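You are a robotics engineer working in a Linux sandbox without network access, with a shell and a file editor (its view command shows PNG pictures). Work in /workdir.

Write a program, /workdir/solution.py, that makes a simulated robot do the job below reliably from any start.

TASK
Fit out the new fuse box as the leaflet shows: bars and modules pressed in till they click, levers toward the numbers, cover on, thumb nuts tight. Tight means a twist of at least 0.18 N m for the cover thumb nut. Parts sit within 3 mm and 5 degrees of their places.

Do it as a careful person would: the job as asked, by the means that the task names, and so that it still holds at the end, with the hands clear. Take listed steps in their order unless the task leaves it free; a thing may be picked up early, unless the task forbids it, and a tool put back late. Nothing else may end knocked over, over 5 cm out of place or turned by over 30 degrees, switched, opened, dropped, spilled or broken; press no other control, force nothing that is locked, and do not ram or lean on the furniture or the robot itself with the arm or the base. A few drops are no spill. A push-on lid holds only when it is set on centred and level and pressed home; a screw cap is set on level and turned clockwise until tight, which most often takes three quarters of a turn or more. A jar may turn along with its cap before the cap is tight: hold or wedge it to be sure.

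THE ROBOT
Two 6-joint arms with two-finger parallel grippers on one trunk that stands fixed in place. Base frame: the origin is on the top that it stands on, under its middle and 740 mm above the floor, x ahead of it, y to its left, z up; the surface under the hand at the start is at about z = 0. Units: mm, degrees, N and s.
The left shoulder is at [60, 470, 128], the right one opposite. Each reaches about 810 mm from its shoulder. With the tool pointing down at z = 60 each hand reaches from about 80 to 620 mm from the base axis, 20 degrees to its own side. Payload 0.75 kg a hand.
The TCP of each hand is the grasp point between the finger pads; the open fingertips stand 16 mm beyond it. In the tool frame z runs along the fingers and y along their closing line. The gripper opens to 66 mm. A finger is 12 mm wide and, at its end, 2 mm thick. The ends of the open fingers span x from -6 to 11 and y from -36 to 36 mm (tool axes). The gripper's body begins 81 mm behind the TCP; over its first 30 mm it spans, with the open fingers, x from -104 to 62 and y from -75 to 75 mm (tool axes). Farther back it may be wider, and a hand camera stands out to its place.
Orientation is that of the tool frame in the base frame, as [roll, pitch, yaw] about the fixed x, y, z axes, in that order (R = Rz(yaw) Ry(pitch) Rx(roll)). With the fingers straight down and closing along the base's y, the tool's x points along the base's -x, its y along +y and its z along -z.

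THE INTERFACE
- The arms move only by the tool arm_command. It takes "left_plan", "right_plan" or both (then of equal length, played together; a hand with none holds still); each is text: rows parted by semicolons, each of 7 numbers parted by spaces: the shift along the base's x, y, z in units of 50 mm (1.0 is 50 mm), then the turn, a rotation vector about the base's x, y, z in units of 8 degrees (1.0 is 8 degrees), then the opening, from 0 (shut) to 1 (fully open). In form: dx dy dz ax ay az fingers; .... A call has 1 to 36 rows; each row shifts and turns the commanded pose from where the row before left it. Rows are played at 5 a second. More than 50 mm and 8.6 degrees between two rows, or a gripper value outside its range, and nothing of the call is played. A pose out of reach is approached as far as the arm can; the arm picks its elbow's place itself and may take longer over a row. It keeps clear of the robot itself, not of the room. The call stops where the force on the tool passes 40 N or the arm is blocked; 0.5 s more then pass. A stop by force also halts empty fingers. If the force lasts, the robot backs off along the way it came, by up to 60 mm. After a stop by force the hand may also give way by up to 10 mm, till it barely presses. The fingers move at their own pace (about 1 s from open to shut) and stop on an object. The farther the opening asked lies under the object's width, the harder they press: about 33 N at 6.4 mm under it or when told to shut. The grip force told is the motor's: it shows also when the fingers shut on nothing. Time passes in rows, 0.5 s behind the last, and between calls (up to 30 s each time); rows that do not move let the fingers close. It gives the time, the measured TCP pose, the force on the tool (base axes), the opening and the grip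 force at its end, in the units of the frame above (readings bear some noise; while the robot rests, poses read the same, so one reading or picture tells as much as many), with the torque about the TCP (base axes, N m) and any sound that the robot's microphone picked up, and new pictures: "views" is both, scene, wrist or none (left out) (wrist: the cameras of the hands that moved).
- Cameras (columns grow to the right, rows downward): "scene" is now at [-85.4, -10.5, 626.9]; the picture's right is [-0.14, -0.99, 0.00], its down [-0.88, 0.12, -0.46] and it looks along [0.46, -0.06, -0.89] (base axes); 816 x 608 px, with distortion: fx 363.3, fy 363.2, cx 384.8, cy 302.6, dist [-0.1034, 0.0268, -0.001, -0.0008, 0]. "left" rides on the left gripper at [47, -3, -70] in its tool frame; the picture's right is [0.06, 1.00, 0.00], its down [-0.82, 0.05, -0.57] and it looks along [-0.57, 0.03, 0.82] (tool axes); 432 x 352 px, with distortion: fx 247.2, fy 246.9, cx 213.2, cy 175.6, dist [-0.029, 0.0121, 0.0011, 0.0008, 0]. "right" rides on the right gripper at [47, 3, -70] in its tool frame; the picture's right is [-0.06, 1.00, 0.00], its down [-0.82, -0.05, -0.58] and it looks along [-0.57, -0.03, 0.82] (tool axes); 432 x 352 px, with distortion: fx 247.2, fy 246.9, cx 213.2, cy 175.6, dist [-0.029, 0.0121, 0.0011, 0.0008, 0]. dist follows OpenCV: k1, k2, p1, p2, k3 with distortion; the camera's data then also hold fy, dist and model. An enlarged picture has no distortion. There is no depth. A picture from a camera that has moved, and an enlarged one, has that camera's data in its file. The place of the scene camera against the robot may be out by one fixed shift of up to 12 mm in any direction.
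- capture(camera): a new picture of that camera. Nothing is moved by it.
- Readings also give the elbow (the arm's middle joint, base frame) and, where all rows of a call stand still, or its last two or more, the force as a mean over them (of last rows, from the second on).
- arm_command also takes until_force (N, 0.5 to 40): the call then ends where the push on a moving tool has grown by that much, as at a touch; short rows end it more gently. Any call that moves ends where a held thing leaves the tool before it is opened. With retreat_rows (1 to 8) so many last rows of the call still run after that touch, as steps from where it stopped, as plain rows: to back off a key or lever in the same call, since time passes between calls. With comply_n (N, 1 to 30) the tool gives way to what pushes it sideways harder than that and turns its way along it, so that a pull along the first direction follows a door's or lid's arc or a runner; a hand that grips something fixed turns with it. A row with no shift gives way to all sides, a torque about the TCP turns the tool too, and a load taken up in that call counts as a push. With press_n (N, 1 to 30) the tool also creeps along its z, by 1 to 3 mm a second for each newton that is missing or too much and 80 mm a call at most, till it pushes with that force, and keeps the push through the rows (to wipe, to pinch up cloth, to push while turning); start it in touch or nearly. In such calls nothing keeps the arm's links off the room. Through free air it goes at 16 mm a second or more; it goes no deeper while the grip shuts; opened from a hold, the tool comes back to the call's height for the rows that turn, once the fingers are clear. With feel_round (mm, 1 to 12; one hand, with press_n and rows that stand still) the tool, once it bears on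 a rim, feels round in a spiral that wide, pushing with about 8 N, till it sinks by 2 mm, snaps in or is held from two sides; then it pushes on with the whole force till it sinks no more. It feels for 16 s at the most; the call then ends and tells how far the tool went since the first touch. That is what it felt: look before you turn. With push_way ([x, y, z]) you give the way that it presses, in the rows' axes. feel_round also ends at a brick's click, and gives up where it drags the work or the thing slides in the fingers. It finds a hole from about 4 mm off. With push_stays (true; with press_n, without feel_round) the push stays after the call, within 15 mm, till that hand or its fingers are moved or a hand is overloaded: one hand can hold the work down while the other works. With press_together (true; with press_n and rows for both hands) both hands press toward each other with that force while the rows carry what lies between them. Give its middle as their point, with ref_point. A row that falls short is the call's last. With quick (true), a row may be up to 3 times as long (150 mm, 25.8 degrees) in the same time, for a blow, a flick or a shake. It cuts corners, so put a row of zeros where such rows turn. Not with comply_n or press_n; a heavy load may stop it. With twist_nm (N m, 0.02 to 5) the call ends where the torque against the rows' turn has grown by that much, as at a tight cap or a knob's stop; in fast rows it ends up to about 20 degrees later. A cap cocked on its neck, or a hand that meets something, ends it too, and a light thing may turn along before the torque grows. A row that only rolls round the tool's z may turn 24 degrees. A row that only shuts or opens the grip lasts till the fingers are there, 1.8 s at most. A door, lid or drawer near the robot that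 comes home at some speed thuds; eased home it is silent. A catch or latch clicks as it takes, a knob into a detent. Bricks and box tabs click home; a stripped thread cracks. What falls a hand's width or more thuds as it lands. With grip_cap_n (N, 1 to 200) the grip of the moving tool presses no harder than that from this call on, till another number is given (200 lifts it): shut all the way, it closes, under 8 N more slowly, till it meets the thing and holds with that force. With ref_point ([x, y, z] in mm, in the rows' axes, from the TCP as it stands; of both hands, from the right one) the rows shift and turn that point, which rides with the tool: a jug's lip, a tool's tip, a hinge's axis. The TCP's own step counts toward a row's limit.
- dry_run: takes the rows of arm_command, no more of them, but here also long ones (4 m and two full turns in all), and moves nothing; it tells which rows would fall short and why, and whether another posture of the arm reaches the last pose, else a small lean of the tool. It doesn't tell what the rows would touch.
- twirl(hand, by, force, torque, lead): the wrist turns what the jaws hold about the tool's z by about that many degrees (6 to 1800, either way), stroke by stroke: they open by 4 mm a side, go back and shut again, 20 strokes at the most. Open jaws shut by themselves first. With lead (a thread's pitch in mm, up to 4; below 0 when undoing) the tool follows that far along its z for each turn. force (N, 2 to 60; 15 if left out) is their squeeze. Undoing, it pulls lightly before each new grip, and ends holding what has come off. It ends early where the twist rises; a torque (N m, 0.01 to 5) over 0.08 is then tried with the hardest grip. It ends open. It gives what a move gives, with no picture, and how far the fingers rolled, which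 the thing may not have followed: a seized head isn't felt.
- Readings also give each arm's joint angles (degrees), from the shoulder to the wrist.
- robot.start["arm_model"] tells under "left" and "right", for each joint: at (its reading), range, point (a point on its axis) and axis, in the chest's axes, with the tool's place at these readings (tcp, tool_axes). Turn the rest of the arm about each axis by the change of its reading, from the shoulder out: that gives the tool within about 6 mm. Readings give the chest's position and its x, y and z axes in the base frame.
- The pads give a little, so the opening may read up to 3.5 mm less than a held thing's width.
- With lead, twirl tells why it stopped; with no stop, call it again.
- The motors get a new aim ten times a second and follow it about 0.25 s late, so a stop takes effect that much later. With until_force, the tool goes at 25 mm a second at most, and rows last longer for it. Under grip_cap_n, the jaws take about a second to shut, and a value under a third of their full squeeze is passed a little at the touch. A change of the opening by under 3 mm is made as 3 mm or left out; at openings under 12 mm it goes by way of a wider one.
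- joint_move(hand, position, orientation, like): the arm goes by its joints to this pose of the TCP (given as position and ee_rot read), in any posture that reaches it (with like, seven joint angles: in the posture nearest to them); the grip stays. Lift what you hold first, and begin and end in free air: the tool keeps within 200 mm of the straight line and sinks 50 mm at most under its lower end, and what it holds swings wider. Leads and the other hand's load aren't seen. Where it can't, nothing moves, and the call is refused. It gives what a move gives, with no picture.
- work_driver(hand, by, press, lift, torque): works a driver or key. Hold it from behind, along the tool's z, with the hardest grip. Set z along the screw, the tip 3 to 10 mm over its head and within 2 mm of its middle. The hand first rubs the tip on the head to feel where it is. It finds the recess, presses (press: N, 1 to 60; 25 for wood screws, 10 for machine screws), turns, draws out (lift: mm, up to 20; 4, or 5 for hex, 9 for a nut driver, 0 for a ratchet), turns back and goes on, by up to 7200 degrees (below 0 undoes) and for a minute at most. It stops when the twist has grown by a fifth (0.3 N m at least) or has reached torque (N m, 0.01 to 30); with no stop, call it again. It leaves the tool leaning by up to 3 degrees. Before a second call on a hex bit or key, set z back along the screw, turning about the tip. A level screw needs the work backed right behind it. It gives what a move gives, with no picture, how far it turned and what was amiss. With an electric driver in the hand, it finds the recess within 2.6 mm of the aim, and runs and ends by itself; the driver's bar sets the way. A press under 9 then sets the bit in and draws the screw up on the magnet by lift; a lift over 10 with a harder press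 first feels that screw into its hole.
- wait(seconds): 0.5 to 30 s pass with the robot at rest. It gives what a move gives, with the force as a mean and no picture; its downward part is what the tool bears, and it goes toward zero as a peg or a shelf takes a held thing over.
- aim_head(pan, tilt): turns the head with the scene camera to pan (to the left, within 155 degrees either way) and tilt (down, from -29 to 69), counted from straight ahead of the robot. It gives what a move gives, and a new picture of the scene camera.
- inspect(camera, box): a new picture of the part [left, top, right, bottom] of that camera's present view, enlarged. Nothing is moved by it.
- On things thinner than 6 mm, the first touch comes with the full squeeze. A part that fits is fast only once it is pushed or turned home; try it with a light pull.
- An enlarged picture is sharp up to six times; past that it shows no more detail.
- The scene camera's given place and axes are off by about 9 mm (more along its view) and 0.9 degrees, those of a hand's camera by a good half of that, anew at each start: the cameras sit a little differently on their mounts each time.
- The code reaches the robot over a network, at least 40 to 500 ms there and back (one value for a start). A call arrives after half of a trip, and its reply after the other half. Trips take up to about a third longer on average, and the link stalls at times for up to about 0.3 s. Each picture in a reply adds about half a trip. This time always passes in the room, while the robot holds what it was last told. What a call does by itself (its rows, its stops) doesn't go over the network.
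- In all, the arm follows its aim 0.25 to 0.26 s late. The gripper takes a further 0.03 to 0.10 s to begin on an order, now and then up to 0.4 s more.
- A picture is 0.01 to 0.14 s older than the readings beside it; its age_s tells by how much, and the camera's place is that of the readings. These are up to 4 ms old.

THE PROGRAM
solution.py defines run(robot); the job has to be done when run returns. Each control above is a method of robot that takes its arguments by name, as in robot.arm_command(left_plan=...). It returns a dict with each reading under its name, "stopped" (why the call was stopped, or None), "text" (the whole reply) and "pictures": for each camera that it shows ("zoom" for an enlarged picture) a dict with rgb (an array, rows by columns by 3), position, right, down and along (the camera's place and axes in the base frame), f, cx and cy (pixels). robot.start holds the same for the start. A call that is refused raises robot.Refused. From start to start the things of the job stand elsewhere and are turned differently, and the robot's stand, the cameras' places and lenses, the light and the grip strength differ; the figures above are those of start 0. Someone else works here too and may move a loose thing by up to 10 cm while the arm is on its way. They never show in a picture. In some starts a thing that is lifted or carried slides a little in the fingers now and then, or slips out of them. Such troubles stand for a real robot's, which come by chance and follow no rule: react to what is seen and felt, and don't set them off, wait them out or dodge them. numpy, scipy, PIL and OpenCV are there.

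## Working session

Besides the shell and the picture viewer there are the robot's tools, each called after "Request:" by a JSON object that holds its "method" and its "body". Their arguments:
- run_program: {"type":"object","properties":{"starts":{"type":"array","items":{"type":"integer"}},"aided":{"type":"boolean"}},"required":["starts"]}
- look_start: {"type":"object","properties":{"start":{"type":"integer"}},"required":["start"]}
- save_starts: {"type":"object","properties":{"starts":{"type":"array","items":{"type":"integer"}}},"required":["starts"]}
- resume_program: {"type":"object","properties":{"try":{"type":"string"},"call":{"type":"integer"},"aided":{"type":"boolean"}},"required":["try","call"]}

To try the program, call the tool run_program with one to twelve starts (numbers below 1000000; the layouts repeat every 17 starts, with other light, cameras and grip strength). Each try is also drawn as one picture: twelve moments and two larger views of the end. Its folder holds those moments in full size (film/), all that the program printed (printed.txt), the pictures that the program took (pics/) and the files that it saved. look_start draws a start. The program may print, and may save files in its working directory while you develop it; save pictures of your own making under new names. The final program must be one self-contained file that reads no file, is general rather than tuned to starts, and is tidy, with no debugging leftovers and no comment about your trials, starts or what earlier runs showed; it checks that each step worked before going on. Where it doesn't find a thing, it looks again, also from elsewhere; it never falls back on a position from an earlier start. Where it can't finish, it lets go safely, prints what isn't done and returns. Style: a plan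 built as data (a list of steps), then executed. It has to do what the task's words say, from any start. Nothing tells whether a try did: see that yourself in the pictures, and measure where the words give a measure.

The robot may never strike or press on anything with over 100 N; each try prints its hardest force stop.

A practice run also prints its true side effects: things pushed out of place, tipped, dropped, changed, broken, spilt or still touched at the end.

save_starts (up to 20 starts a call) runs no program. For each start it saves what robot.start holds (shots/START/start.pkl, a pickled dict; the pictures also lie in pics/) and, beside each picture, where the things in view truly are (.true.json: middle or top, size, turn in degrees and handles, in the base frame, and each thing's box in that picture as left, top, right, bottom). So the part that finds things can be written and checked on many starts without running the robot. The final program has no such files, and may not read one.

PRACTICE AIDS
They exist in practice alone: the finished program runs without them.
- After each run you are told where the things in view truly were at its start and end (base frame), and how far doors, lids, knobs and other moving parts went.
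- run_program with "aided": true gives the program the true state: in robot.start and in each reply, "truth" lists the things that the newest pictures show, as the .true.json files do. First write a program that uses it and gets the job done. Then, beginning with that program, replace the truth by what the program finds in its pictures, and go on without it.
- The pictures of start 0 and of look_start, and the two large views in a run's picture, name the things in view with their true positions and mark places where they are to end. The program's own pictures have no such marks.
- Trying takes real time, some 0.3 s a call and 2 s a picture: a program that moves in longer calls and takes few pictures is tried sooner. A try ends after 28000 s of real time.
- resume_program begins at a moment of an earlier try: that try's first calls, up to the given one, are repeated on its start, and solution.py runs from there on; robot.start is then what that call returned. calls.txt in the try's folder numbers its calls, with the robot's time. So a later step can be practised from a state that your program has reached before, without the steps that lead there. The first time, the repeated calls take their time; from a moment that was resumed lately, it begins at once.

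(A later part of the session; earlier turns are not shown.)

```bash
cd /workdir && cat src/i_job.py
```

```text
# ---------------------------------------------------------------------------
# The job
# ---------------------------------------------------------------------------

@dataclass
class Load:
    """A part in a hand, its pose in the tool's frame, and its shape as the hand's camera sees it."""
    step: Step
    grip: Grip
    in_hand: np.ndarray
    shape: Shape

    def held(self, back=0.0, **changes):
        """The grip as it has turned out, or with the hand that much farther back."""
        return replace(self.grip, T=inverse(self.in_hand) @ shift(z=-back), **changes)

    def reversed(self):
        """The same load, taken to be the other way round."""
        kind, half = self.step.kind, turn(2, 180)
        grip = min(kind.grips, key=lambda grip: size(difference(grip.T, half @ self.grip.T)))
        return Load(self.step, grip, self.in_hand @ half, kind.shape)

    @property
    def askew(self):
        """Whether it has slid too far in the fingers to be pressed home."""
        slide = inverse(self.in_hand) @ inverse(self.grip.T)
        tips = apply(self.grip.T, FINGER_END)
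        return size(apply(slide, tips) - tips) > 5.5 or size(difference(slide, np.eye(4))[3:]) > 10


class Job:
    def __init__(self, robot):
        self.robot, self.arms = robot, [Arm(robot, hand) for hand in SHOULDERS]
        self.table = Table(robot, self.arms)
        self.failed_grips, self.caught, self.seen_base = [], [], None
        self.mishaps = (Trouble, robot.Refused, ValueError, IndexError)  # the last two come from degenerate fits

    # Getting to know the table

    def prepare(self):
        for _ in range(3):
            try:
                self.withdraw()
                return self.calibrate()
            except self.mishaps as mishap:
                reason = mishap
                note("TROUBLE", str(mishap))
        raise Trouble(f"the table is not made out: {reason}")

    def calibrate(self):
        table = self.table
        table.base, table.loose = None, {}
        park(self.arms)
        calibration = Calibration(table, self.find_base())
        calibration.solve()
        self.survey()
        room = table.room()
        for arm in self.arms:
            calibration.measure(arm, room)
            park([arm], room)
        note("calibrated", calibration.values, table.base[:3, 3])
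        self.survey()

    def find_base(self):
        for effort, pan in itertools.product((2, 4), self.table.pans):
            self.table.face(pan)
            fit = self.table.find(BASE, effort=effort)
            if fit:
                return fit
        raise Trouble("the base is not found")

    def survey(self):
        table, views = self.table, []
        table.leaflets = []
        for pan in table.pans:
            table.face(pan)
            table.find_leaflets()
            table.find_parts([step for step in PLAN
                              if step not in table.seated and (not views or step not in table.loose)])
            views.append(table.view)
            note("survey", pan, len(table.leaflets), view=table.view, draw=table.things() + [(LEAFLET.shape, T) for T in table.leaflets])
        table.map_clutter(views)
        table.face(table.pans[0])

    def look_again(self, step, caught, afresh):
        """Has the head find the base and the loose parts anew. Afresh, it forgets this part's place and the clutter."""
        table, held = self.table, [arm.load.step for arm in self.arms if arm.load]
        park(self.arms, table.room())
        table.face(table.pans[0])
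        before, views = table.loose.pop(step, None), []
        table.follow_base()
        wanted = [other for other in PLAN if other not in table.seated + held]
        there = NO_FIT if held else table.find_at_seat(step)
        if caught or there.quality > GOOD_MATCH:
            table.loose[step] = there.T if there.quality > GOOD_MATCH else table.base @ step.seat
            wanted.remove(step)
        elif before is not None and not afresh:
            table.loose[step] = before
        for pan in table.pans:
            if wanted or afresh:
                table.face(pan)
                table.find_parts(wanted, doubted=step)
                wanted = [other for other in wanted if other not in table.loose]
                views.append(table.view)
                note("again", pan, [step.name for step in wanted], view=table.view, draw=table.things())
        if afresh and not wanted and not held:
            table.map_clutter(views)

    # Moving parts

    def hover(self, arm, tools, room):
        """Goes to the first of these poses that the arm can reach."""
        park([other for other in self.arms if other is not arm], room)
        postures = joints_for(arm.shoulder, tools)
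        margins = joint_margin(postures)
        if margins.max() < -2:
            raise Trouble("the place is out of reach")
        arm.follow(passage(arm, room, postures[np.argmax(margins >= min(2, margins.max()))]), 2)

    def rise(self, arm, height):
        tool = arm.tool
        heights = np.arange(height, 0, -5.0)
        heights = heights[joint_margin(joints_for(arm.shoulder, raised(tool, heights))) > -1]
        if len(heights):
            arm.glide(raised(tool, heights[0]), rest=0)

    def sight_loose(self, arm, step, T, doubt):
        """The pose of a loose part near T, as the hand's camera sees it. At first sight it may lie the other way."""
        view, _ = arm.look()
        kind, first = step.kind, doubt > 3
        others = [(shape, P) for shape, P in self.table.things(step) if in_line(view, shape, P, kind.shape, T)]
        others.append((fingers(round(arm.width)), view.T @ inverse(arm.mount)))
        fit = seen_close(view, kind, T, others, doubt)
        if first and fit.quality < 0.5 and kind.lies_flat(T):
            rival = max((seen_close(view, kind, P, others, doubt) for P in kind.lookalikes(fit.T)), key=by_quality)
            note("rival", fit.quality, rival.quality, difference(rival.T, fit.T))
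            fit = rival if rival.quality > max(1.15 * fit.quality, 0.4) else fit
        note("loose", step.name, fit.quality, difference(fit.T, T), view=view, draw=[(kind.shape, fit.T), others[-1]])
        if fit.quality < (0.24 if first else 0.2):
            raise Trouble("it is not where it was seen")
        return fit.T

    def sight_load(self, arm, view, others=(), play=1.0):
        """Sees how the part sits in the hand. It is taken to have slid only where that fits the picture much better."""
        load, tool = arm.load, view.T @ inverse(arm.mount)
        if not arm.holds:
            raise Trouble("it is not between the fingers")
        T, others = tool @ load.in_hand, [(fingers(round(arm.width)), tool), *others]
        kept, slid = (np.linalg.inv(swayed(apply(tool, FINGER_END), T, spreads(*errors, axes=tool)))
                      for errors in (play * np.array([0.6, 0.5, 0.6, 0.4, 0.7, 0.4]), (3.5, 0.6, 3.5, 0.8, 7, 0.8)))
        near = fit_edges(view, load.shape, T, kept, others, (round(3 * play), 2, 2))
        far = sight(view, load.shape, T, slid, others, 2 if near.quality > 0.45 else 5)
        fit = far if far.quality > max(1.2 * near.quality, 0.38) else near
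        note("load", near.quality, far.quality, arm.width, difference(inverse(tool) @ fit.T, load.in_hand), view=view, draw=[(load.shape, fit.T), others[0]])
        before, after = (snugness(view, load.shape, P, others) for P in (T, fit.T))
        if size(difference(fit.T, T)) > 0.7 and after > 1.1 * before:
            T, load.in_hand = fit.T, inverse(tool) @ fit.T
        return T

    def pick(self, step, arm, grip):
        """Closes the fingers on a loose part, unless it turns out to lie otherwise than the grip was chosen for."""
        table, kind, shape = self.table, step.kind, step.kind.shape
        planned, arm.opening = table.loose[step], grip.opening
        tools = grip.before(planned, np.array([40.0, 34] if grip.spare else [90.0, 75, 60, 45, 35]))
        in_view = np.r_[arm.would_see(tools[:-1], apply(planned, shape.middle)), True]
        self.failed_grips.append(grip)
        self.hover(arm, tools[in_view], table.room())
        T = self.sight_loose(arm, step, planned, 5)
        table.loose[step] = kind.levelled(T) if kind.lies_flat(T) else T
        if size(difference(T, planned)) > 8:
            self.failed_grips.pop()
            return False
        for distance, doubt in ((28, 2), (10, 1.5), (0, 1.5)):
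            arm.reach(grip.before(T, distance), 2.5 if distance > 10 else 1.3)
            note("at", distance, difference(arm.tool, grip.before(T, distance)), arm.reply[arm.hand + "_force"])
            if grip.beside and not distance:
                arm.glide(T @ shift(z=-1.2) @ grip.T, step=2, rest=2)
            T = self.sight_loose(arm, step, T, doubt)
        off = difference(inverse(arm.tool) @ T, inverse(grip.T))
        note("grip", off)
        if size(off[:3]) > 4.5:
            raise Trouble("the fingers are not at it")
        arm.set_opening(0)
        arm.load, arm.caught = Load(step, grip, moved(inverse(grip.T), off * (1, 0, 1, 0, 1, 0)), shape), False
        del table.loose[step]
        view, _ = arm.look()
        T = self.sight_load(arm, view, [(table.box, table.base)], 1.7 if kind.lies_flat(T) else 3)
        arm.load.shape = as_seen(view, shape, T, [(fingers(round(arm.width)), T @ inverse(arm.load.in_hand))])
        self.failed_grips.pop()
        return True

    def let_go(self, arm, height):
        """Opens the fingers and draws them off the part."""
        grip = arm.load.grip
        arm.set_opening(min(grip.opening, WIDEST_RELEASE))
        arm.load = None
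        arm.glide(arm.tool @ shift(z=-35) if grip.spare else raised(arm.tool, 25), step=12, rest=0)
        self.rise(arm, height - 25)

    def set_down(self, arm, T):
        load, table = arm.load, self.table
        self.hover(arm, raised(T @ inverse(load.in_hand), np.array([70.0, 55, 40])), table.room())
        self.sight_load(arm, arm.look()[0])
        tool = T @ inverse(load.in_hand)
        tool = raised(tool, max(0.0, 1.0 - apply(tool, finger_cloud(round(arm.width)))[:, 2].min()))
        arm.reach(raised(tool, 10), 2.5)
        arm.glide(raised(tool, -3), step=4, touching=True)
        note("down", difference(arm.tool, tool), arm.reply[arm.hand + "_force"])
        arm.bear(apply(arm.tool, FINGER_END), 1.0, (0.5, 1))
        table.loose[load.step] = T
        self.let_go(arm, 35)
        table.loose[load.step] = load.step.kind.levelled(self.sight_loose(arm, load.step, T, 3))
        self.rise(arm, 45)

    def shove(self, step):
        """Pushes a part that no grip can get at toward more room."""
        table, planned = self.table, self.table.loose[step]
        arm, start, way = best_shove(self.arms, step.kind, planned, table.room(), table.room(step))
        arm.opening = 50
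        self.hover(arm, raised(start, np.array([45.0])), table.room())
        start = shift(*difference(self.sight_loose(arm, step, planned, 5), planned)[:2]) @ start
        arm.set_opening(0)
        arm.reach(raised(start, 10), 2.5)
        arm.glide(start, pose((SHOVE + SHOVE_GAP) * way) @ start, step=6, touching=True, until_force=20)
        note("shoved", arm.hand, way, start[:3, 3], start[:3, 2], arm.reply["stopped"])
        arm.glide(pose((0, 0, 12) - 6 * way) @ arm.tool, rest=0)
        table.loose[step] = pose(SHOVE * way) @ planned

    def fetch(self, step):
        """Brings the part, by way of other places if need be, into a hand that can seat it.

        Gives the arm, the seat on the base, and whether the part sits in its guides already."""
        table = self.table
        for _ in range(9):
            held, start, seat = any(arm.load for arm in self.arms), table.loose.get(step), table.base @ step.seat
            if not held and start is None:
                raise Trouble("it is not found")
            guided = not held and step.within_guides(inverse(table.base) @ start)
            if guided:
                leg = seating_leg(self.arms, step, seat, table.room(step))
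                table.loose[step] = raised(leg.to, start[2, 3] - seat[2, 3])
            else:
                leg = route(self.arms, step, start, seat, table.room(step), self.failed_grips)
            if leg is None:
                if not held:
                    self.shove(step)
                raise Trouble("no grip brings it toward its seat")
            note("leg", step.name, leg.arm.hand, held or (leg.grip.spare and ("spare", leg.grip.width)) or step.kind.grips.index(leg.grip), leg.cost, leg.final, guided, leg.to[:3, 3], leg.to[2, :3])
            if not held and not self.pick(step, leg.arm, leg.grip):
                continue
            if not held and not guided:
                self.rise(leg.arm, 85)
                self.sight_load(leg.arm, leg.arm.look()[0])
            if leg.final:
                return leg.arm, inverse(table.base) @ leg.to, guided
            self.set_down(leg.arm, leg.to)
        raise Trouble("it does not get nearer to its seat")

    # Seating parts

    def sight_base(self, arm, view, doubt, others):
        """The base's pose as the hand's camera sees it. It stands on the table, so its height and tilt are known."""
        table, tool = self.table, view.T @ inverse(arm.mount)
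        others = [(fingers(round(arm.width)), tool), *others]
        expected = moved(self.seen_base, 0.4 * difference(BASE.levelled(self.seen_base), self.seen_base))
        prior = spreads(doubt, doubt, 0.9, 0.25, 0.25, doubt / 3)
        fit = fit_edges(view, table.box, expected, prior, others, (4, 2, 2))
        if doubt > 2 or fit.quality < 0.35:
            wide = sight(view, table.box, expected, spreads(5, 5, 1.2, 0.3, 0.3, 2), others, 2)
            fit = max(fit, wide, key=by_quality)
        note("base", fit.quality, difference(fit.T, self.seen_base), view=view, draw=[(table.box, fit.T), *others])
        if fit.quality < 0.25:
            raise Trouble("the base is not where it was seen")
        self.seen_base = fit.T

    def offset(self, arm, seat, doubt=1.2):
        """How far the held part is off its seat, in the base's axes."""
        view, _ = arm.look()
        part = self.sight_load(arm, view, [(self.table.box, self.seen_base)])
        self.sight_base(arm, view, doubt, [(arm.load.shape, part)])
        return difference(inverse(self.seen_base) @ part, seat)

    def over_seat(self, arm, seat, x, z):
        """The tool's pose that holds the part that far from its seat."""
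        return self.seen_base @ shift(x, 0, z) @ seat @ inverse(arm.load.in_hand)

    def line_up(self, arm, seat, x, z, within):
        for _ in range(4):
            if arm.load.askew:
                raise Trouble("it has slid in the fingers")
            arm.glide(self.over_seat(arm, seat, x, z), rest=2, step=15)
            off = self.offset(arm, seat) - (x, 0, z, 0, 0, 0)
            note("line", x, z, off)
            if size(off[:2]) < within and abs(off[2]) < 4 and size(off[3:]) < 1.5:
                break

    def approach(self, arm, seat):
        """Brings the held part over its seat, or beside it where it has a neighbour."""
        table, way = self.table, arm.load.step.fastening
        self.hover(arm, self.over_seat(arm, seat, way.beside, way.over + np.array([12.0, 6, 0])), table.room())
        off = self.offset(arm, seat, 3)
        note("hover", off)
        if size(off[:2] - (way.beside, 0)) > 2.5 or size(off[3:]) > 1.5:
            self.line_up(arm, seat, way.beside, way.over, 2.5)
        self.line_up(arm, seat, way.beside * 0.7, way.stages[0], 3.0)

    def lower(self, arm, seat):
        """Lets the part down into its guides; tells whether it has found them."""
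        way = arm.load.step.fastening
        self.line_up(arm, seat, way.beside * 0.15, way.stages[1], 1.6)
        arm.glide(*(self.over_seat(arm, seat, -0.04 * way.beside, z) for z in (way.stages[1] - 3, way.resting - 2)),
                  step=4, rest=2, touching=True, until_force=16)
        off = self.offset(arm, seat)
        note("lowered", off, arm.reply[arm.hand + "_force"], arm.caught, bool(arm.reply["stopped"]))
        return arm.caught or (off[2] < way.guided + 3 * (np.abs(off[:2]).max() < 1.0) and size(off[:2]) < 3.5)

    def click_in(self, arm, seat):
        """Presses the part harder and harder till it clicks; tells whether it is home."""
        height = np.inf
        for force in (10, 14, 18, 22, 27, 32, 36):
            arm.press(apply(self.seen_base, seat[:3, 3]), force)
            off = self.offset(arm, seat)
            note("pressed", force, arm.caught, off, arm.reply[arm.hand + "_force"])
            if arm.caught and (off[2] < 1.2 or height - 0.3 < off[2] < 4.5):
                return True
            if not arm.caught and (size(off[3:]) > 5 or (force > 20 and off[2] > arm.load.step.fastening.guided)):
                return False
            height = off[2]
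        return off[2] < 1.2

    def lay_on(self, arm, seat):
        """Bears lightly on the cover; tells whether it lies flat on its posts."""
        arm.press(apply(arm.tool, FINGER_END), 5)
        off = self.offset(arm, seat)
        note("laid", off)
        return off[2] < 2.0 and size(off[3:5]) < 1.5

    def stroke(self, arm, seat):
        """The angles through which the arm has room to turn a nut with one grip: half of a full stroke at least."""
        load, full = arm.load, arm.load.step.fastening.stroke
        angles = np.arange(6.0, full + 1, 6.0)
        costs = grip_costs(arm, load.held(), self.seen_base @ seat @ turn(2, -angles), self.table.room(), 0, True)
        return angles[np.logical_and.accumulate(np.isfinite(costs) | (angles <= full / 2))]

    def screw_on(self, arm, seat):
        """Turns the nut stroke by stroke till it is down and has withstood the twist in two grips running."""
        load, angles, stops = arm.load, self.stroke(arm, seat), 0
        arm.caught = True
        for _ in range(3):
            if arm.reply[arm.hand + "_force"][2] < 6:  # the thread only takes a nut that bears on it
                arm.bear(apply(self.seen_base, seat[:3, 3]), 8, (0.5, 1))
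                note("bear", arm.reply[arm.hand + "_force"], difference(inverse(self.seen_base) @ arm.tool @ load.in_hand, seat))
        for _ in range(int(4400 / angles[-1])):
            off = difference(inverse(self.seen_base) @ arm.tool @ load.in_hand, seat)
            nut = self.seen_base @ shift(*off[:3]) @ seat
            press = 2.0 if off[2] > load.step.fastening.resting - 1 else 0.5
            way = raised(nut, -PITCH * angles / 360 - press) @ turn(2, -angles) @ inverse(load.in_hand)
            reply = arm.follow(joints_for(arm.shoulder, way), 2, touching=True, twist_nm=TWIST)
            stops = stops + 1 if "torque" in (reply["stopped"] or "") and arm.holds else 0
            turned = size(difference(arm.tool @ load.in_hand, nut)[3:])
            note("stroke", _, off[2], turned, reply["stopped"], reply[arm.hand + "_force"], reply[arm.hand + "_moment"], arm.width)
            if stops >= 2 and off[2] < 1.8:
                return True
            arm.set_opening(load.grip.opening)
            if turned > angles[0]:
                back = raised(nut, 1.0) @ turn(2, angles[0] - angles[angles < turned][::-1]) @ inverse(load.in_hand)
                arm.follow(joints_for(arm.shoulder, back), 2)
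            self.close_on(arm, seat, nut)
        raise Trouble("it does not get tight")

    def close_on(self, arm, seat, T):
        """Takes hold of a part that sits at its seat."""
        load = arm.load
        for _ in range(2):
            T = self.sight_seated(arm, load.step, seat, T)
            arm.reach(T @ load.grip.T, 1.3)
        load.in_hand = inverse(arm.tool) @ T
        arm.set_opening(0)

    def sight_seated(self, arm, step, seat, T):
        """The pose of a part that was let go at or just over its seat."""
        view, _ = arm.look()
        tool, before = view.T @ inverse(arm.mount), self.seen_base
        self.sight_base(arm, view, 1.2, [(step.kind.shape, T)])
        T = self.seen_base @ shift(z=difference(inverse(before) @ T, seat)[2]) @ seat
        others = [(self.table.box, self.seen_base), (fingers(round(arm.width)), tool)]
        fit = sight(view, step.kind.shape, T, spreads(1, 1, 1.5, 0.5, 1.5, 0.5, axes=self.seen_base), others)
        colours = colour_match(view, step.kind.shape, fit.T, others)
        note("on seat", step.name, fit.quality, colours, difference(inverse(self.seen_base) @ fit.T, seat), view=view, draw=[(step.kind.shape, fit.T)])
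        if fit.quality * np.sqrt(max(colours, 0.25)) < 0.24 or not step.within_guides(inverse(self.seen_base) @ fit.T):
            raise Trouble("it is not at its seat")
        return fit.T

    def install(self, step):
        table, way, aside = self.table, step.fastening, 0.0
        arm, seat, guided = self.fetch(step)
        self.seen_base = table.base
        if guided:
            arm.caught = step in self.caught
            self.offset(arm, seat, 3)
        else:
            self.approach(arm, seat)
            arm.caught = False
            guided = self.lower(arm, seat)
        for _ in range(3 if step.kind.deceptive else 5):
            if guided and getattr(self, way.action)(arm, seat):
                return self.leave(arm, seat)
            if arm.caught:
                break
            tilt = difference(inverse(self.seen_base) @ arm.tool @ arm.load.in_hand, seat)[4]
            aside -= way.dodge * np.clip(tilt, -1, 1)
            arm.glide(raised(arm.tool, way.stages[1] - way.resting), step=8)
            guided = self.lower(arm, shift(aside) @ seat)
        if step.kind.deceptive and not arm.caught:
            arm.load = arm.load.reversed()
        raise Trouble("it does not go home")

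    def leave(self, arm, seat):
        """Lets go of a fastened part and sees that it stays home."""
        table, step = self.table, arm.load.step
        self.caught += [step] * arm.caught
        self.let_go(arm, 45)
        off = difference(inverse(self.seen_base) @ self.sight_seated(arm, step, seat, self.seen_base @ seat), seat)
        if off[2] > 3.6:
            raise Trouble("it stands proud of its seat")
        table.base = BASE.levelled(moved(table.base, 0.5 * difference(self.seen_base, table.base)))
        table.seated.append(step)
        self.rise(arm, 30)

    def withdraw(self):
        """Draws the hands up. A part that has caught is let go of, never pulled at; tells whether there was one."""
        caught = [arm.load.step for arm in self.arms if arm.load and arm.caught and arm.holds]
        self.caught += caught
        for arm in self.arms:
            if arm.load and (arm.caught or not arm.holds):
                arm.set_opening(min(arm.load.grip.opening, WIDEST_RELEASE))
                arm.load = None
            if arm.tool[2, 3] < 170:
                self.rise(arm, 180 - arm.tool[2, 3])
        return bool(caught)

    def carry_out(self, step):
        self.failed_grips = []
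        for attempt in range(12):
            try:
                if attempt:
                    self.look_again(step, self.withdraw(), attempt % 3 == 0)
                return self.install(step)
            except self.mishaps as mishap:
                reason = mishap
                note("TROUBLE", step.name, repr(mishap))
        raise Trouble(f"the {step.name} is not fitted: {reason}")

    def finish(self):
        """Sets down what is still held and draws the hands clear."""
        self.withdraw()
        for arm in self.arms:
            if arm.load:
                room, grip = self.table.room(), arm.load.held(DROP)
                places, cramped = resting_places(arm.load.step.kind, room, 1200)
                self.set_down(arm, places[np.argmin(grip_costs(arm, grip, places, room, 70) + cramped)])
        park(self.arms, self.table.room())


def run(robot):
    job = Job(robot)
    try:
        job.prepare()
        for step in PLAN:
            job.carry_out(step)
    except Trouble as trouble:
        print(f"Stopped: {trouble}. Not done: {', '.join(step.name for step in PLAN if step not in job.table.seated)}.")
    try:
        job.finish()
    except job.mishaps as mishap:
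        print(f"The hands are not parked: {mishap}.")
```

```bash
cd /workdir && grep -n "^def \|^class \|    def " src/d_vision.py && sed -n '/^class Novelty/,$p' src/d_vision.py | head -120
```

```text
7:def camera_pose(picture):
12:def tone_of(rgb):
21:def colour_table(colour):
35:def sample(image, pixels):
40:class View:
45:    def __init__(self, picture, T=None):
55:    def eye(self):
58:    def project(self, points):
62:    def rays(self, pixels):
66:    def on_plane(self, pixels, height):
70:    def shows(self, pixels, border=3):
73:    def scale(self, point):
77:    def hidden(self, points, things):
83:    def render(self, pixels, things):
95:    def silhouette(self, things, grow=0):
103:    def likeness(self, colour):
110:    def ground(self):
122:    def slopes(self, blur):
128:    def ridges(self, blur):
143:def agreement(step, expected, faint):
154:class Outline:
157:    def __init__(self, view, shape, T, others=(), most=500):
171:    def place(self, T):
177:    def search(self, T, reach):
192:    def match(self, T, spread):
205:class Fit:
216:def by_quality(fit):
220:def fit_edges(view, shape, T, prior, others=(), reaches=(8, 4, 2), expected=None):
240:def hunt(view, shape, T, prior, others=()):
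260:def outline_rates(outline, T):
265:def as_seen(view, shape, T, others):
278:def snugness(view, shape, T, others):
287:def balanced(shares, amounts):
293:def colour_match(view, shape, T, others=()):
306:def sight(view, shape, T, prior, others=(), tries=1):
323:def facing(view, shape, poses):
328:def along_edges(view, shape, poses, side, ridges):
338:def resemblance(view, shape, poses, allowed, blur, with_edges=True):
340:    def mean(values, pixels, among=True):
357:def onto_pixels(view, kind, poses, pixels):
365:def over_table(view, pixels, height):
370:def distinct(kind, poses, scores, count, apart):
381:def fittest(view, kind, poses, score, axes, strides, effort, repeats=1):
383:    def scores_of(poses, blur, with_edges=True):
400:def search(view, kind, taken, effort=1):
423:class Novelty:
426:    def __init__(self, view, things, scenery, clutter):
427:        def full(values, grow=1, how=cv2.INTER_LINEAR):
447:    def gain(self, colour, blur):
454:    def ridges(self, blur):
460:    def gap(self, shape, poses):
465:    def score(self, shape, poses, blur, whole=True):
467:        def in_sight(points):
483:    def search(self, kind, effort):
class Novelty:
    """What a view shows beyond the known things. The scenery and the clutter may look like anything."""

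    def __init__(self, view, things, scenery, clutter):
        def full(values, grow=1, how=cv2.INTER_LINEAR):
            values = np.float32(values).reshape(*grid.shape[:2], -1)
            values = cv2.resize(values, (view.width, view.height), interpolation=how)
            return cv2.dilate(values, np.ones((grow, grow), np.uint8))

        grid = np.dstack(np.meshgrid(np.arange(1, view.width, 3), np.arange(1, view.height, 3)))
        pixels = grid.reshape(-1, 2)
        parts = [view.render(part, things + scenery) for part in np.array_split(pixels, 8)]
        which, colours, shade, depth = map(np.concatenate, zip(*parts))
        cluttered = (clutter[tuple(cells_of(view.on_plane(pixels, 0)).T)] > 0) | ~over_table(view, pixels, 0)
        self.view, self.heights, self.maps = view, relief(things), {}
        self.free = 1 - full((which >= len(things)) | ((which < 0) & cluttered), 5)
        self.explained = np.max([view.ground] + [view.likeness(colour) * full(colours == colour, 5)
                                                 for colour in np.unique(colours)], 0)
        self.depth = full(np.minimum(depth, 5000), how=cv2.INTER_NEAREST)
        self.expected = View(dict(rgb=np.uint8(full(PALETTE[colours] * shade[:, None])), f=view.f, cx=0, cy=0), view.T)
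        self.scale = view.scale(view.on_plane(np.array([view.width, view.height]) / 2, 30))
        missing = EDGE_PAR * size(self.expected.ridges(2.0)) - np.sum(view.ridges(2.0) * self.expected.ridges(2.0), -1)
        self.missing = cv2.GaussianBlur(missing, (0, 0), 3 * self.scale) * self.free * EDGE_WIDTH * self.scale / 4

    def gain(self, colour, blur):
        """For each pixel, how much better a face of this colour would explain it, and the known edges missing there."""
        if (colour, blur) not in self.maps:
            gain = np.log((self.view.likeness(colour) * (1 - 0.85 * self.view.ground) + 0.1) / (self.explained + 0.1))
            self.maps[colour, blur] = cv2.GaussianBlur(np.minimum(gain, 3 * self.free), (0, 0), blur) + self.missing
        return self.maps[colour, blur]

    def ridges(self, blur):
        if blur not in self.maps:
            known = np.clip(1.5 * np.sum(unit(self.view.ridges(blur)) * self.expected.ridges(max(blur, 2.0)), -1), 0, 1)
            self.maps[blur] = self.view.ridges(blur) * ((1 - 0.8 * known) * self.free)[..., None]
        return self.maps[blur]

    def gap(self, shape, poses):
        """How far the shape is above what it could rest on."""
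        points = apply(poses, shape.cloud[::1 + len(shape.cloud) // 120])
        return (points[..., 2] - self.heights[tuple(np.moveaxis(cells_of(points), -1, 0))]).min(1)

    def score(self, shape, poses, blur, whole=True):
        """How much the shape would explain at each pose, in square millimetres; less where it floats or sinks in."""
        def in_sight(points):
            ahead = sample(self.depth, view.project(points)) - (points - view.eye) @ view.T[:3, 2]
            return np.clip(ahead / 8 + 2, 0, 1)

        view, sketch, side = self.view, shape.sketch, facing(self.view, shape, poses)
        points, zoom = apply(poses, sketch.face_points[side]), view.scale(poses[:, :3, 3]) / self.scale
        pixels = view.project(points)
        gains = sum(sample(self.gain(colour, blur), pixels) * (sketch.face_colours[side] == colour)
                    for colour in np.unique(shape.colours))
        score = np.sum(gains * in_sight(points) * sketch.face_areas[side], 1) * zoom ** 2
        if not whole:
            return score
        points, ridges = along_edges(view, shape, poses, side, self.ridges(blur))
        score += np.mean((ridges - EDGE_PAR) * in_sight(points), 1) * sketch.edge_length[side] * EDGE_WIDTH * zoom
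        return score - 0.4 * shape.span * np.maximum(np.abs(self.gap(shape, poses) + 1) - 3, 0)

    def search(self, kind, effort):
        """The most likely poses of a part, best first, and their scores."""
        view, shape, count = self.view, kind.shape, 12000 * effort
        fresh = view.likeness(COLOUR_NAMES.index(kind.colour)) * (1 - view.ground) * self.free * (1.05 - self.explained)
        chances = np.float64(cv2.GaussianBlur(fresh, (0, 0), 2 * self.scale)).ravel() ** 2 + 1e-12
        drawn = RANDOM.choice(len(chances), count, p=chances / chances.sum())
        pixels = np.column_stack(np.divmod(drawn, view.width)[::-1])
        poses = turn(2, RANDOM.uniform(-180, 180, count)) @ FACES_DOWN[RANDOM.integers(len(FACES_DOWN), size=count)]
        tilts = RANDOM.standard_normal((count, 6)) * (0, 0, 0, 1, 1, 0) * RANDOM.choice((2, 6, 15, 35), (count, 1))
        poses = moved(poses, tilts)
        poses = onto_pixels(view, kind, raised(poses, 40), pixels)
        for _ in range(3):
            rays = apply(poses, shape.middle[None])[:, 0] - view.eye
            poses = pose(rays * (-self.gap(shape, poses) / rays[:, 2])[:, None]) @ poses
        poses = fittest(view, kind, poses, lambda *arguments: self.score(shape, *arguments), view.T[:3, :3],
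                        np.r_[shape.span * np.array([0.7, 0.7, 1.4]), 150, 150, 150], effort, 3)
        return poses, self.score(shape, poses, max(1.0, round(self.scale)))
```

```bash
cd /workdir && grep -n "STATE\|TROUBLE\|stray\|again" runs/043_start148/log.txt | tail -40; sed -n '/^NUT/,/^PLAN/p' src/c_parts.py | head -80; cat dev_drop.py
```

```text
1491:1491 c2179 t2868 again 42.00 []
1500:1500 c2190 t2898 TROUBLE second thumb nut Trouble("something is in the fingers' way")
1501:1501 c2191 t2900 STATE pre2191 call 2191
1510:1510 c2211 t2907 stray second thumb nut 0.00 2 [0.  0.  8.5] [0. 0. 1.]
1511:1511 c2211 t2907 again 3.10 ['second thumb nut']
1517:1517 c2230 t2922 stray second thumb nut 0.71 2 [118.3  24.5 103.1] [-0.1 -0.3  1. ]
1518:1518 c2230 t2922 again 42.00 []
1519:1519 c2232 t2936 again -42.00 []
1533:1533 c2250 t2960 TROUBLE second thumb nut Trouble('the right arm was stopped (stopped in row 5 (right hand): the held thing left the tool; the commanded pose is now the measured one)')
1534:1534 c2252 t2963 STATE pre2252 call 2252
1544:1544 c2272 t2970 stray second thumb nut 0.00 3 [0.  0.  8.5] [0. 0. 1.]
1545:1545 c2272 t2970 again 3.10 ['second thumb nut']
1552:1552 c2295 t2987 stray second thumb nut 0.74 3 [103.4   4.4  94.7] [-0.2  0.1  1. ]
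1553:1553 c2295 t2987 again 42.00 []
1566:1566 c2312 t3029 TROUBLE second thumb nut Trouble('the right arm was stopped (stopped in row 4 (right hand): the held thing left the tool; the commanded pose is now the measured one)')
1567:1567 c2314 t3031 STATE pre2314 call 2314
1578:1578 c2335 t3038 stray second thumb nut 0.00 4 [0.  0.  8.5] [0. 0. 1.]
1579:1579 c2335 t3038 again 3.10 ['second thumb nut']
1585:1585 c2352 t3055 stray second thumb nut 0.72 2 [109.4  15.9 103.3] [-0.2  0.2  1. ]
1586:1586 c2352 t3055 again 42.00 []
1600:1600 c2369 t3095 TROUBLE second thumb nut Trouble('the right arm was stopped (stopped in row 6 (right hand): the arm was blocked; the commanded pose is now the measured one)')
1601:1601 c2371 t3098 STATE pre2371 call 2371
1611:1611 c2392 t3104 stray second thumb nut 0.00 3 [0.  0.  8.5] [0. 0. 1.]
1612:1612 c2392 t3104 again 3.10 ['second thumb nut']
1618:1618 c2411 t3120 stray second thumb nut 0.75 2 [ 99.8 -11.6 101. ] [-0.3  0.1  1. ]
1619:1619 c2411 t3120 again 42.00 []
1620:1620 c2413 t3134 again -42.00 []
1632:1632 c2428 t3154 TROUBLE second thumb nut Trouble('the fingers are not at it')
1633:1633 c2429 t3156 STATE pre2429 call 2429
1644:1644 c2449 t3163 stray second thumb nut 0.00 4 [0.  0.  8.5] [0. 0. 1.]
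1645:1645 c2449 t3163 again 3.10 ['second thumb nut']
1651:1651 c2466 t3179 stray second thumb nut 0.73 2 [101.7 -12.5  95.3] [-0.2  0.1  1. ]
1652:1652 c2466 t3179 again 42.00 []
1664:1664 c2477 t3205 TROUBLE second thumb nut Trouble('the fingers are not at it')
1665:1665 c2478 t3206 STATE pre2478 call 2478
1675:1675 c2497 t3213 stray second thumb nut 0.00 3 [0.  0.  8.5] [0. 0. 1.]
1676:1676 c2497 t3213 again 3.10 ['second thumb nut']
1682:1682 c2515 t3228 stray second thumb nut 0.74 2 [ 99.8 -11.9 100.1] [-0.1  0.2  1. ]
1683:1683 c2515 t3228 again 42.00 []
1695:1695 c2525 t3253 TROUBLE second thumb nut Trouble('the fingers are not at it')
NUT_PINCHES = [((0, 0, 11.4), turn(2, yaw), 26) for yaw in range(0, 180, 30)]
COVER_PINCHES = [((x, -52, 53), ACROSS_Y, 16) for x in (-25, 0, 25)]


@dataclass(eq=False)
class Kind:
    """A shape, the colour that gives it away, the ways it can rest and be held, and the turns that change nothing.

    It is set down only on the first few of its sides, each at the cost of its unsteadiness.
    A pinch is a place where fingers can close on it: a point, a turn of the closing line, and the width there."""
    shape: Shape
    colour: str
    sides: tuple = (np.eye(4),)
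    unsteadiness: tuple = (0,)
    grips: list = field(default_factory=list)
    pinches: list = field(default_factory=list)
    symmetries: tuple = (0,)
    swing: float = 180.0
    deceptive: bool = False  # it looks alike both ways round, but fits only one way

    @cached_property
    def spare_grips(self):
        """For awkward places: grips on all its pinches, from every side on which the part itself leaves room."""
        found = []
        for (point, closing, width), play in itertools.product(self.pinches, (10, 5)):
            opening, cost = min(width + play, FULL_OPENING), 14 - play / 2
            swept = np.vstack([finger_cloud(width + 3),
                               *(finger_cloud(opening) - (0, 0, back) for back in (0, 4, 12, 24))])
            for angle, depth in itertools.product(range(0, 360, 12), (2, 6)):
                way = closing @ turn(1, angle)
                pair = grips(point - depth * way[:3, 2], way, width, opening, pick_cost=cost - depth / 2, spare=True)
                found += [grip for grip in pair if self.shape.gaps(apply(grip.T, swept)).min() > 0.3]
        return found

    @cached_property
    def rests(self):
        """Its poses on the table, with its middle over the origin."""
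        turned = [apply(side, self.shape.vertices) for side in self.sides]
        return np.array([pose(-np.r_[(v.min(0) + v.max(0))[:2] / 2, v[:, 2].min()]) @ side
                         for v, side in zip(turned, self.sides)])

    def rest_of(self, T):
        return self.rests[np.argmax(self.rests[:, 2, :3] @ T[2, :3])]

    def levelled(self, T):
        """The nearest pose in which it rests on the table."""
        between, middle = T @ inverse(self.rest_of(T)), apply(T, self.shape.middle)
        yaw = np.degrees(np.arctan2(between[1, 0] - between[0, 1], between[0, 0] + between[1, 1]))
        level = turn(2, yaw) @ self.rest_of(T)
        return shift(*(middle - apply(level, self.shape.middle))[:2]) @ level

    def lies_flat(self, T):
        return size(difference(self.levelled(T), T)) < 4.5

    def lookalikes(self, T):
        """The ways in which it could rest in the same place and direction."""
        return [T @ inverse(self.rest_of(T)) @ turn(2, yaw) @ rest for rest in self.rests for yaw in (0, 180)]


def module(slots, nose, lever=None):
    sides = (np.eye(4), turn(1, -90), turn(1, 90))
    shape = Shape(module_pieces(slots, nose, lever), 1.5)
    return Kind(shape, nose, sides, (0, 0, 0), module_grips(slots), module_pinches(slots), deceptive=not lever)


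def bar(colour):
    sides = (np.eye(4), turn(0, 90), turn(1, 90), turn(0, 180))
    return Kind(Shape(bar_pieces(colour), 1.2), colour, sides, (0, 0, 9), bar_grips(), BAR_PINCHES, (0, 180))


BASE = Kind(Shape(base_pieces(), 2.5), "steel")
LEAFLET_STEPS = Shape([block("white", -half, half, -212, 212, 0, 275 - 2.7 * half) for half in np.arange(7, 100, 5)])
LEAFLET = Kind(Shape([loft("white", (-96.5, 96.5, -210, 210, 0), (-1.5, 1.5, -210, 210, 265))], 6), "white", swing=10.0)
COVER = Kind(Shape(cover_pieces(), 2.5), "slate", grips=cover_grips(), pinches=COVER_PINCHES)
NUT = Kind(Shape([rod("dark", 0, 0, 12.7, 5.8, 17, 24), rod("brass", 0, 0, 7, 0, 5.8)], 1.2), "dark",
           (np.eye(4), turn(0, 90), turn(0, 180)), (0, 6), nut_grips(), NUT_PINCHES, tuple(range(0, 360, 30)))


@dataclass(eq=False)
class Fastening:
import sys; sys.path.insert(0,'/workdir')
from lib import *
import traceback,resource
class DropJob(Job):
    """dev: lets each part fall once, somewhere on its way"""
    dropped=[];where=None
    def approach(self,arm,seat):
        st=arm.load.step;t=self.table
        if st not in self.dropped:
            self.dropped.append(st);rng=np.random.default_rng()
            for _ in range(50):
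                off=rng.uniform((-130,-110,0),(130,110,50))*(0.3 if st.kind is COVER else 1)
                T=moved(t.base@shift(*off)@raised(seat,st.fastening.over+12+(20 if st.kind.shape.high[2]<30 else 0)),np.r_[0,0,0,rng.normal(0,1,3)*((12,12,25) if st.kind is not COVER else (3,3,8))])
                tool=T@inverse(arm.load.in_hand)
                if joint_margin(joints_for(arm.shoulder,tool))>5 and t.room().round(T[None],st.kind.shape.cloud)[0][0]>8: break
            self.hover(arm,tool[None],t.room());arm.set_opening(66);arm.play(arm.still(3));arm.set_opening(0)
            known=[(o.kind.shape,P) for o,P in t.loose.items()]+[(o.kind.shape,t.base@o.seat) for o in t.seated]
            tr=[(x['name'],x['centre'],x['tilt']) for x in self.robot.capture(camera='scene').get('truth',[]) if st.name in TN.get(x['name'],[]) and all(size(np.array(x['centre'])-apply(P,sh.middle))>12 for sh,P in known)]
            note('DROP',st.name,off,tr)
            self.where=np.array(tr[0][1]) if len(tr)==1 else None
            raise Trouble('dropped')
        return super().approach(arm,seat)
    def look_again(self,step,caught,afresh):
        save(self,'pre%d'%NOTE['robot'].calls)
        super().look_again(step,caught,afresh)
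        if self.where is not None:
            v=self.table.look(self.where+np.outer(SIDES,(1,1.35,0))*max(110,0.65*step.kind.shape.span));self.where=None
            note('dropview',view=v,draw=[(step.kind.shape,self.table.loose[step])] if step in self.table.loose else [])
def run(robot):
    robot=Spy(robot);t0=time.time()
    try:
        job=DropJob(robot);job.prepare();save(job,'prep')
        for k,st in enumerate(PLAN):
            job.carry_out(st);save(job,str(k))
            t=robot.truth()
            if 'base' in t and st.name in t: note('TRUTH',st.name,difference(inverse(t['base'])@t[st.name],st.seat),t['base'][:2,3])
        job.finish();print('DONE')
    except Exception: note('FAILED',traceback.format_exc());print(traceback.format_exc()[-90:])
    print('cpu %.0f real %.0f MB %d'%(time.process_time(),time.time()-t0,resource.getrusage(0).ru_maxrss//1000))
```

```bash
cd /workdir && grep -n "STATE\|TROUBLE\|stray\|again\|DROP\|find " runs/043_start148/log.txt | sed -n '/first thumb/,$p' | head -60 | cut -c1-200; sed -n '/^PLAN/,$p' src/c_parts.py; sed -n '/^class Shape/,/^def /p' src/b_shapes.py | head -70
```

```text
1158:1158 c1677 t2112 stray first thumb nut 0.57 3 [181.6 293.8  13.9] [0.1 0.  1. ]
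1161:1161 c1679 t2112 stray second thumb nut 0.36 2 [246.  -32.5 145.9] [-0.   0.2  1. ]
1162:1162 c1679 t2112 again 3.10 []
1198:1198 c1714 t2202 STATE 10 call 1714
1211:1211 c1730 t2219 TROUBLE first thumb nut Trouble('the fingers are not at it')
1212:1212 c1731 t2221 STATE pre1731 call 1731
1213:1213 c1734 t2224 find red 0.43 2
1216:1216 c1738 t2224 find dark 0.66 1
1217:1217 c1741 t2224 find dark 0.45 1
1221:1221 c1744 t2224 stray second thumb nut 0.55 3 [182.5 295.   11.5] [0.1 0.  1. ]
1222:1222 c1744 t2224 again 3.10 []
1248:1248 c1786 t2298 DROP first thumb nut [-33.2 -32.5  13.6] []
1249:1249 c1786 t2298 TROUBLE first thumb nut Trouble('dropped')
1250:1250 c1787 t2300 STATE pre1787 call 1787
1251:1251 c1790 t2304 find red 0.44 2
1254:1254 c1794 t2304 find dark 0.46 1
1255:1255 c1796 t2304 find dark 0.22 1
1256:1256 c1800 t2304 find dark 0.18 2
1257:1257 c1804 t2304 find dark 0.18 3
1260:1260 c1806 t2304 stray first thumb nut 0.56 2 [183.  295.3  10.7] [0.  0.1 1. ]
1265:1265 c1810 t2304 stray second thumb nut 0.26 4 [192.1  58.   95.1] [-0.9 -0.1  0.5]
1266:1266 c1810 t2304 again 3.10 ['second thumb nut']
1267:1267 c1814 t2328 find dark 0.19 1
1268:1268 c1817 t2328 find dark 0.18 2
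1269:1269 c1824 t2328 find dark 0.21 3
1273:1273 c1827 t2328 stray second thumb nut 0.62 3 [170.5 294.7  18.1] [-0.   0.1  1. ]
1274:1274 c1827 t2328 again 42.00 []
1366:1366 c1957 t2626 STATE 11 call 1957
1369:1369 c1960 t2629 TROUBLE second thumb nut Trouble('it is not where it was seen')
1370:1370 c1961 t2631 STATE pre1961 call 1961
1371:1371 c1965 t2636 find red 0.44 2
1374:1374 c1970 t2636 find dark 0.16 1
1375:1375 c1974 t2636 find dark 0.17 2
1376:1376 c1980 t2636 find dark 0.17 3
1380:1380 c1983 t2636 stray second thumb nut 0.00 3 [0.  0.  8.5] [0. 0. 1.]
1381:1381 c1983 t2636 again 3.10 ['second thumb nut']
1382:1382 c1988 t2655 find dark 0.19 1
1383:1383 c1993 t2655 find dark 0.20 2
1384:1384 c1998 t2655 find dark 0.19 3
1388:1388 c2001 t2655 stray second thumb nut 0.71 3 [182.  162.8 109.4] [-0.4  0.2  0.9]
1389:1389 c2001 t2655 again 42.00 []
1405:1405 c2022 t2706 TROUBLE second thumb nut Trouble('the left arm was stopped (stopped in row 10 (left hand): the held thing left the tool; the commanded pose is now the measured one)')
1406:1406 c2023 t2708 STATE pre2023 call 2023
1407:1407 c2032 t2714 find red 0.48 2
1410:1410 c2037 t2714 find dark 0.17 1
1411:1411 c2041 t2714 find dark 0.18 2
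1412:1412 c2045 t2714 find dark 0.17 3
1415:1415 c2047 t2714 stray second thumb nut 0.23 2 [172.7 -10.9  93.9] [-0.8 -0.4  0.4]
1416:1416 c2047 t2714 again 3.10 ['second thumb nut']
1417:1417 c2051 t2735 find dark 0.20 1
1418:1418 c2056 t2735 find dark 0.20 2
1419:1419 c2064 t2735 find dark 0.16 3
1423:1423 c2067 t2735 stray second thumb nut 0.75 3 [139.3  61.  106.7] [-0.3  0.2  0.9]
1424:1424 c2067 t2735 again 42.00 []
1436:1436 c2078 t2767 TROUBLE second thumb nut Trouble('the fingers are not at it')
1437:1437 c2079 t2769 STATE pre2079 call 2079
1438:1438 c2083 t2776 find red 0.48 2
1441:1441 c2088 t2776 find dark 0.15 1
1442:1442 c2091 t2776 find dark 0.17 2
1443:1443 c2095 t2776 find dark 0.16 3
PLAN = [
    Step("neutral bar", bar("blue"), shift(-HOLDER_X, HOLDER_Y, HOLDER_FLOOR), CLIP),
    Step("earth bar", bar("green"), shift(HOLDER_X, HOLDER_Y, HOLDER_FLOOR), CLIP),
    Step("main switch", module(2, "red", "dark"), slot(1, 2), FIRST_ON_RAIL),
    Step("earth leakage switch", module(2, "dark", "white"), slot(3, 4), NEXT_ON_RAIL),
    Step("yellow breaker", module(1, "yellow", "dark"), slot(5), NEXT_ON_RAIL),
    Step("blue breaker", module(1, "blue", "dark"), slot(6), NEXT_ON_RAIL),
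    Step("orange breaker", module(1, "orange", "dark"), slot(7), NEXT_ON_RAIL),
    Step("green breaker", module(1, "green", "dark"), slot(8), NEXT_ON_RAIL),
    Step("purple breaker", module(1, "purple", "dark"), slot(9), NEXT_ON_RAIL),
    Step("blank module", module(1, "white"), slot(10), NEXT_ON_RAIL),
    Step("cover", COVER, shift(0, 0, POST_TOP - 41), LAY_ON),
    Step("first thumb nut", NUT, shift(-STUD_X, STUD_Y, POST_TOP + 3), SCREW_ON),
    Step("second thumb nut", NUT, shift(STUD_X, STUD_Y, POST_TOP + 3), SCREW_ON),
]
class Shape:
    """Planes for ray casting, and samples of the edges and faces for matching with pictures."""

    def __init__(self, pieces, spacing=2.0):
        self.pieces, self.spacing = pieces, spacing
        self.vertices = np.vstack([vertices for vertices, _ in pieces])
        self.low, self.high = self.vertices.min(0), self.vertices.max(0)
        self.middle, self.span = (self.low + self.high) / 2, size(self.high - self.low)
        self.hulls = [ConvexHull(vertices) for vertices, _ in pieces]
        planes = [np.unique(hull.equations.round(4) + 0.0, axis=0) for hull in self.hulls]
        self.planes = np.vstack(planes).astype(np.float32)
        self.first_plane = np.cumsum([0] + [len(p) for p in planes[:-1]])
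        self.plane_piece = np.repeat(np.arange(len(planes)), [len(p) for p in planes])
        self.colours = np.array([COLOUR_NAMES.index(colour) for _, colour in pieces])

    def gaps(self, points):
        """For each point and piece, how far the point lies outside it (negative inside)."""
        heights = np.asarray(points, np.float32) @ self.planes[:, :3].T + self.planes[:, 3]
        return np.maximum.reduceat(heights, self.first_plane, axis=1)

    def piece_at(self, points):
        gaps = self.gaps(points)
        return np.where(gaps.min(1) < 0, gaps.argmin(1), -1)

    def cast(self, origin, rays):
        """Where rays first meet the shape, in ray lengths (inf for a miss), and on which plane."""
        rays = np.asarray(rays, np.float32)
        depth, plane = np.full(len(rays), np.inf), np.zeros(len(rays), int)
        with np.errstate(divide="ignore", invalid="ignore"):
            ends = (np.array([self.low, self.high])[:, None] - origin) / rays
        near = np.flatnonzero(np.maximum(ends.min(0).max(1), 0) <= ends.max(0).min(1) + 1e-4)
        if len(near):
            rate = self.planes[:, :3] @ rays[near].T
            rate[np.abs(rate) < 1e-6] = 1e-6
            reach = -(self.planes[:, :3] @ np.float32(origin) + self.planes[:, 3])[:, None] / rate
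            inward, outward = np.where(rate < 0, reach, np.float32(0)), np.where(rate > 0, reach, np.float32(np.inf))
            spans = list(zip(self.first_plane, [*self.first_plane[1:], len(self.planes)]))
            enter = np.array([inward[a:b].max(0) for a, b in spans])
            enter[enter >= np.array([outward[a:b].min(0) for a, b in spans])] = np.inf
            depth[near] = enter.min(0)
            plane[near] = np.where(self.plane_piece[:, None] == enter.argmin(0), inward, -1).argmax(0)
        return depth, plane

    def sees(self, eye, points):
        """Which points on the shape are in sight from the eye."""
        return self.cast(eye, points - eye)[0] > 1.0 - 0.8 / size(points - eye)

    @cached_property
    def cloud(self):
        """Points all over the surface, for telling how near the shape comes to other things."""
        spacing = max(self.spacing, self.span / 22)
        points = [self.vertices]
        for hull in self.hulls:
            for a, b, c in hull.points[hull.simplices]:
                count = int(max(size(b - a), size(c - a), size(c - b)) / spacing * 1.5) + 1
                points.append([a + (i * (b - a) + j * (c - a)) / count
                               for i in range(count + 1) for j in range(count + 1 - i)])
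        points = np.vstack(points)
        return points[np.unique(np.floor(points / spacing), axis=0, return_index=True)[1]]

    @cached_property
    def edges(self):
        """Points on the edges, their directions and the normals of the two faces that meet there."""
        rows = []
        for index, hull in enumerate(self.hulls):
            for a, b in zip(np.repeat(np.arange(len(hull.neighbors)), 3), hull.neighbors.ravel()):
                if a < b and size(hull.equations[a] - hull.equations[b]) > 1e-3:
                    start, end = hull.points[np.intersect1d(hull.simplices[a], hull.simplices[b])]
                    count = max(1, round(size(end - start) / self.spacing))
                    rows += [(index, *start + (end - start) * (k + 0.5) / count, *unit(end - start),
```

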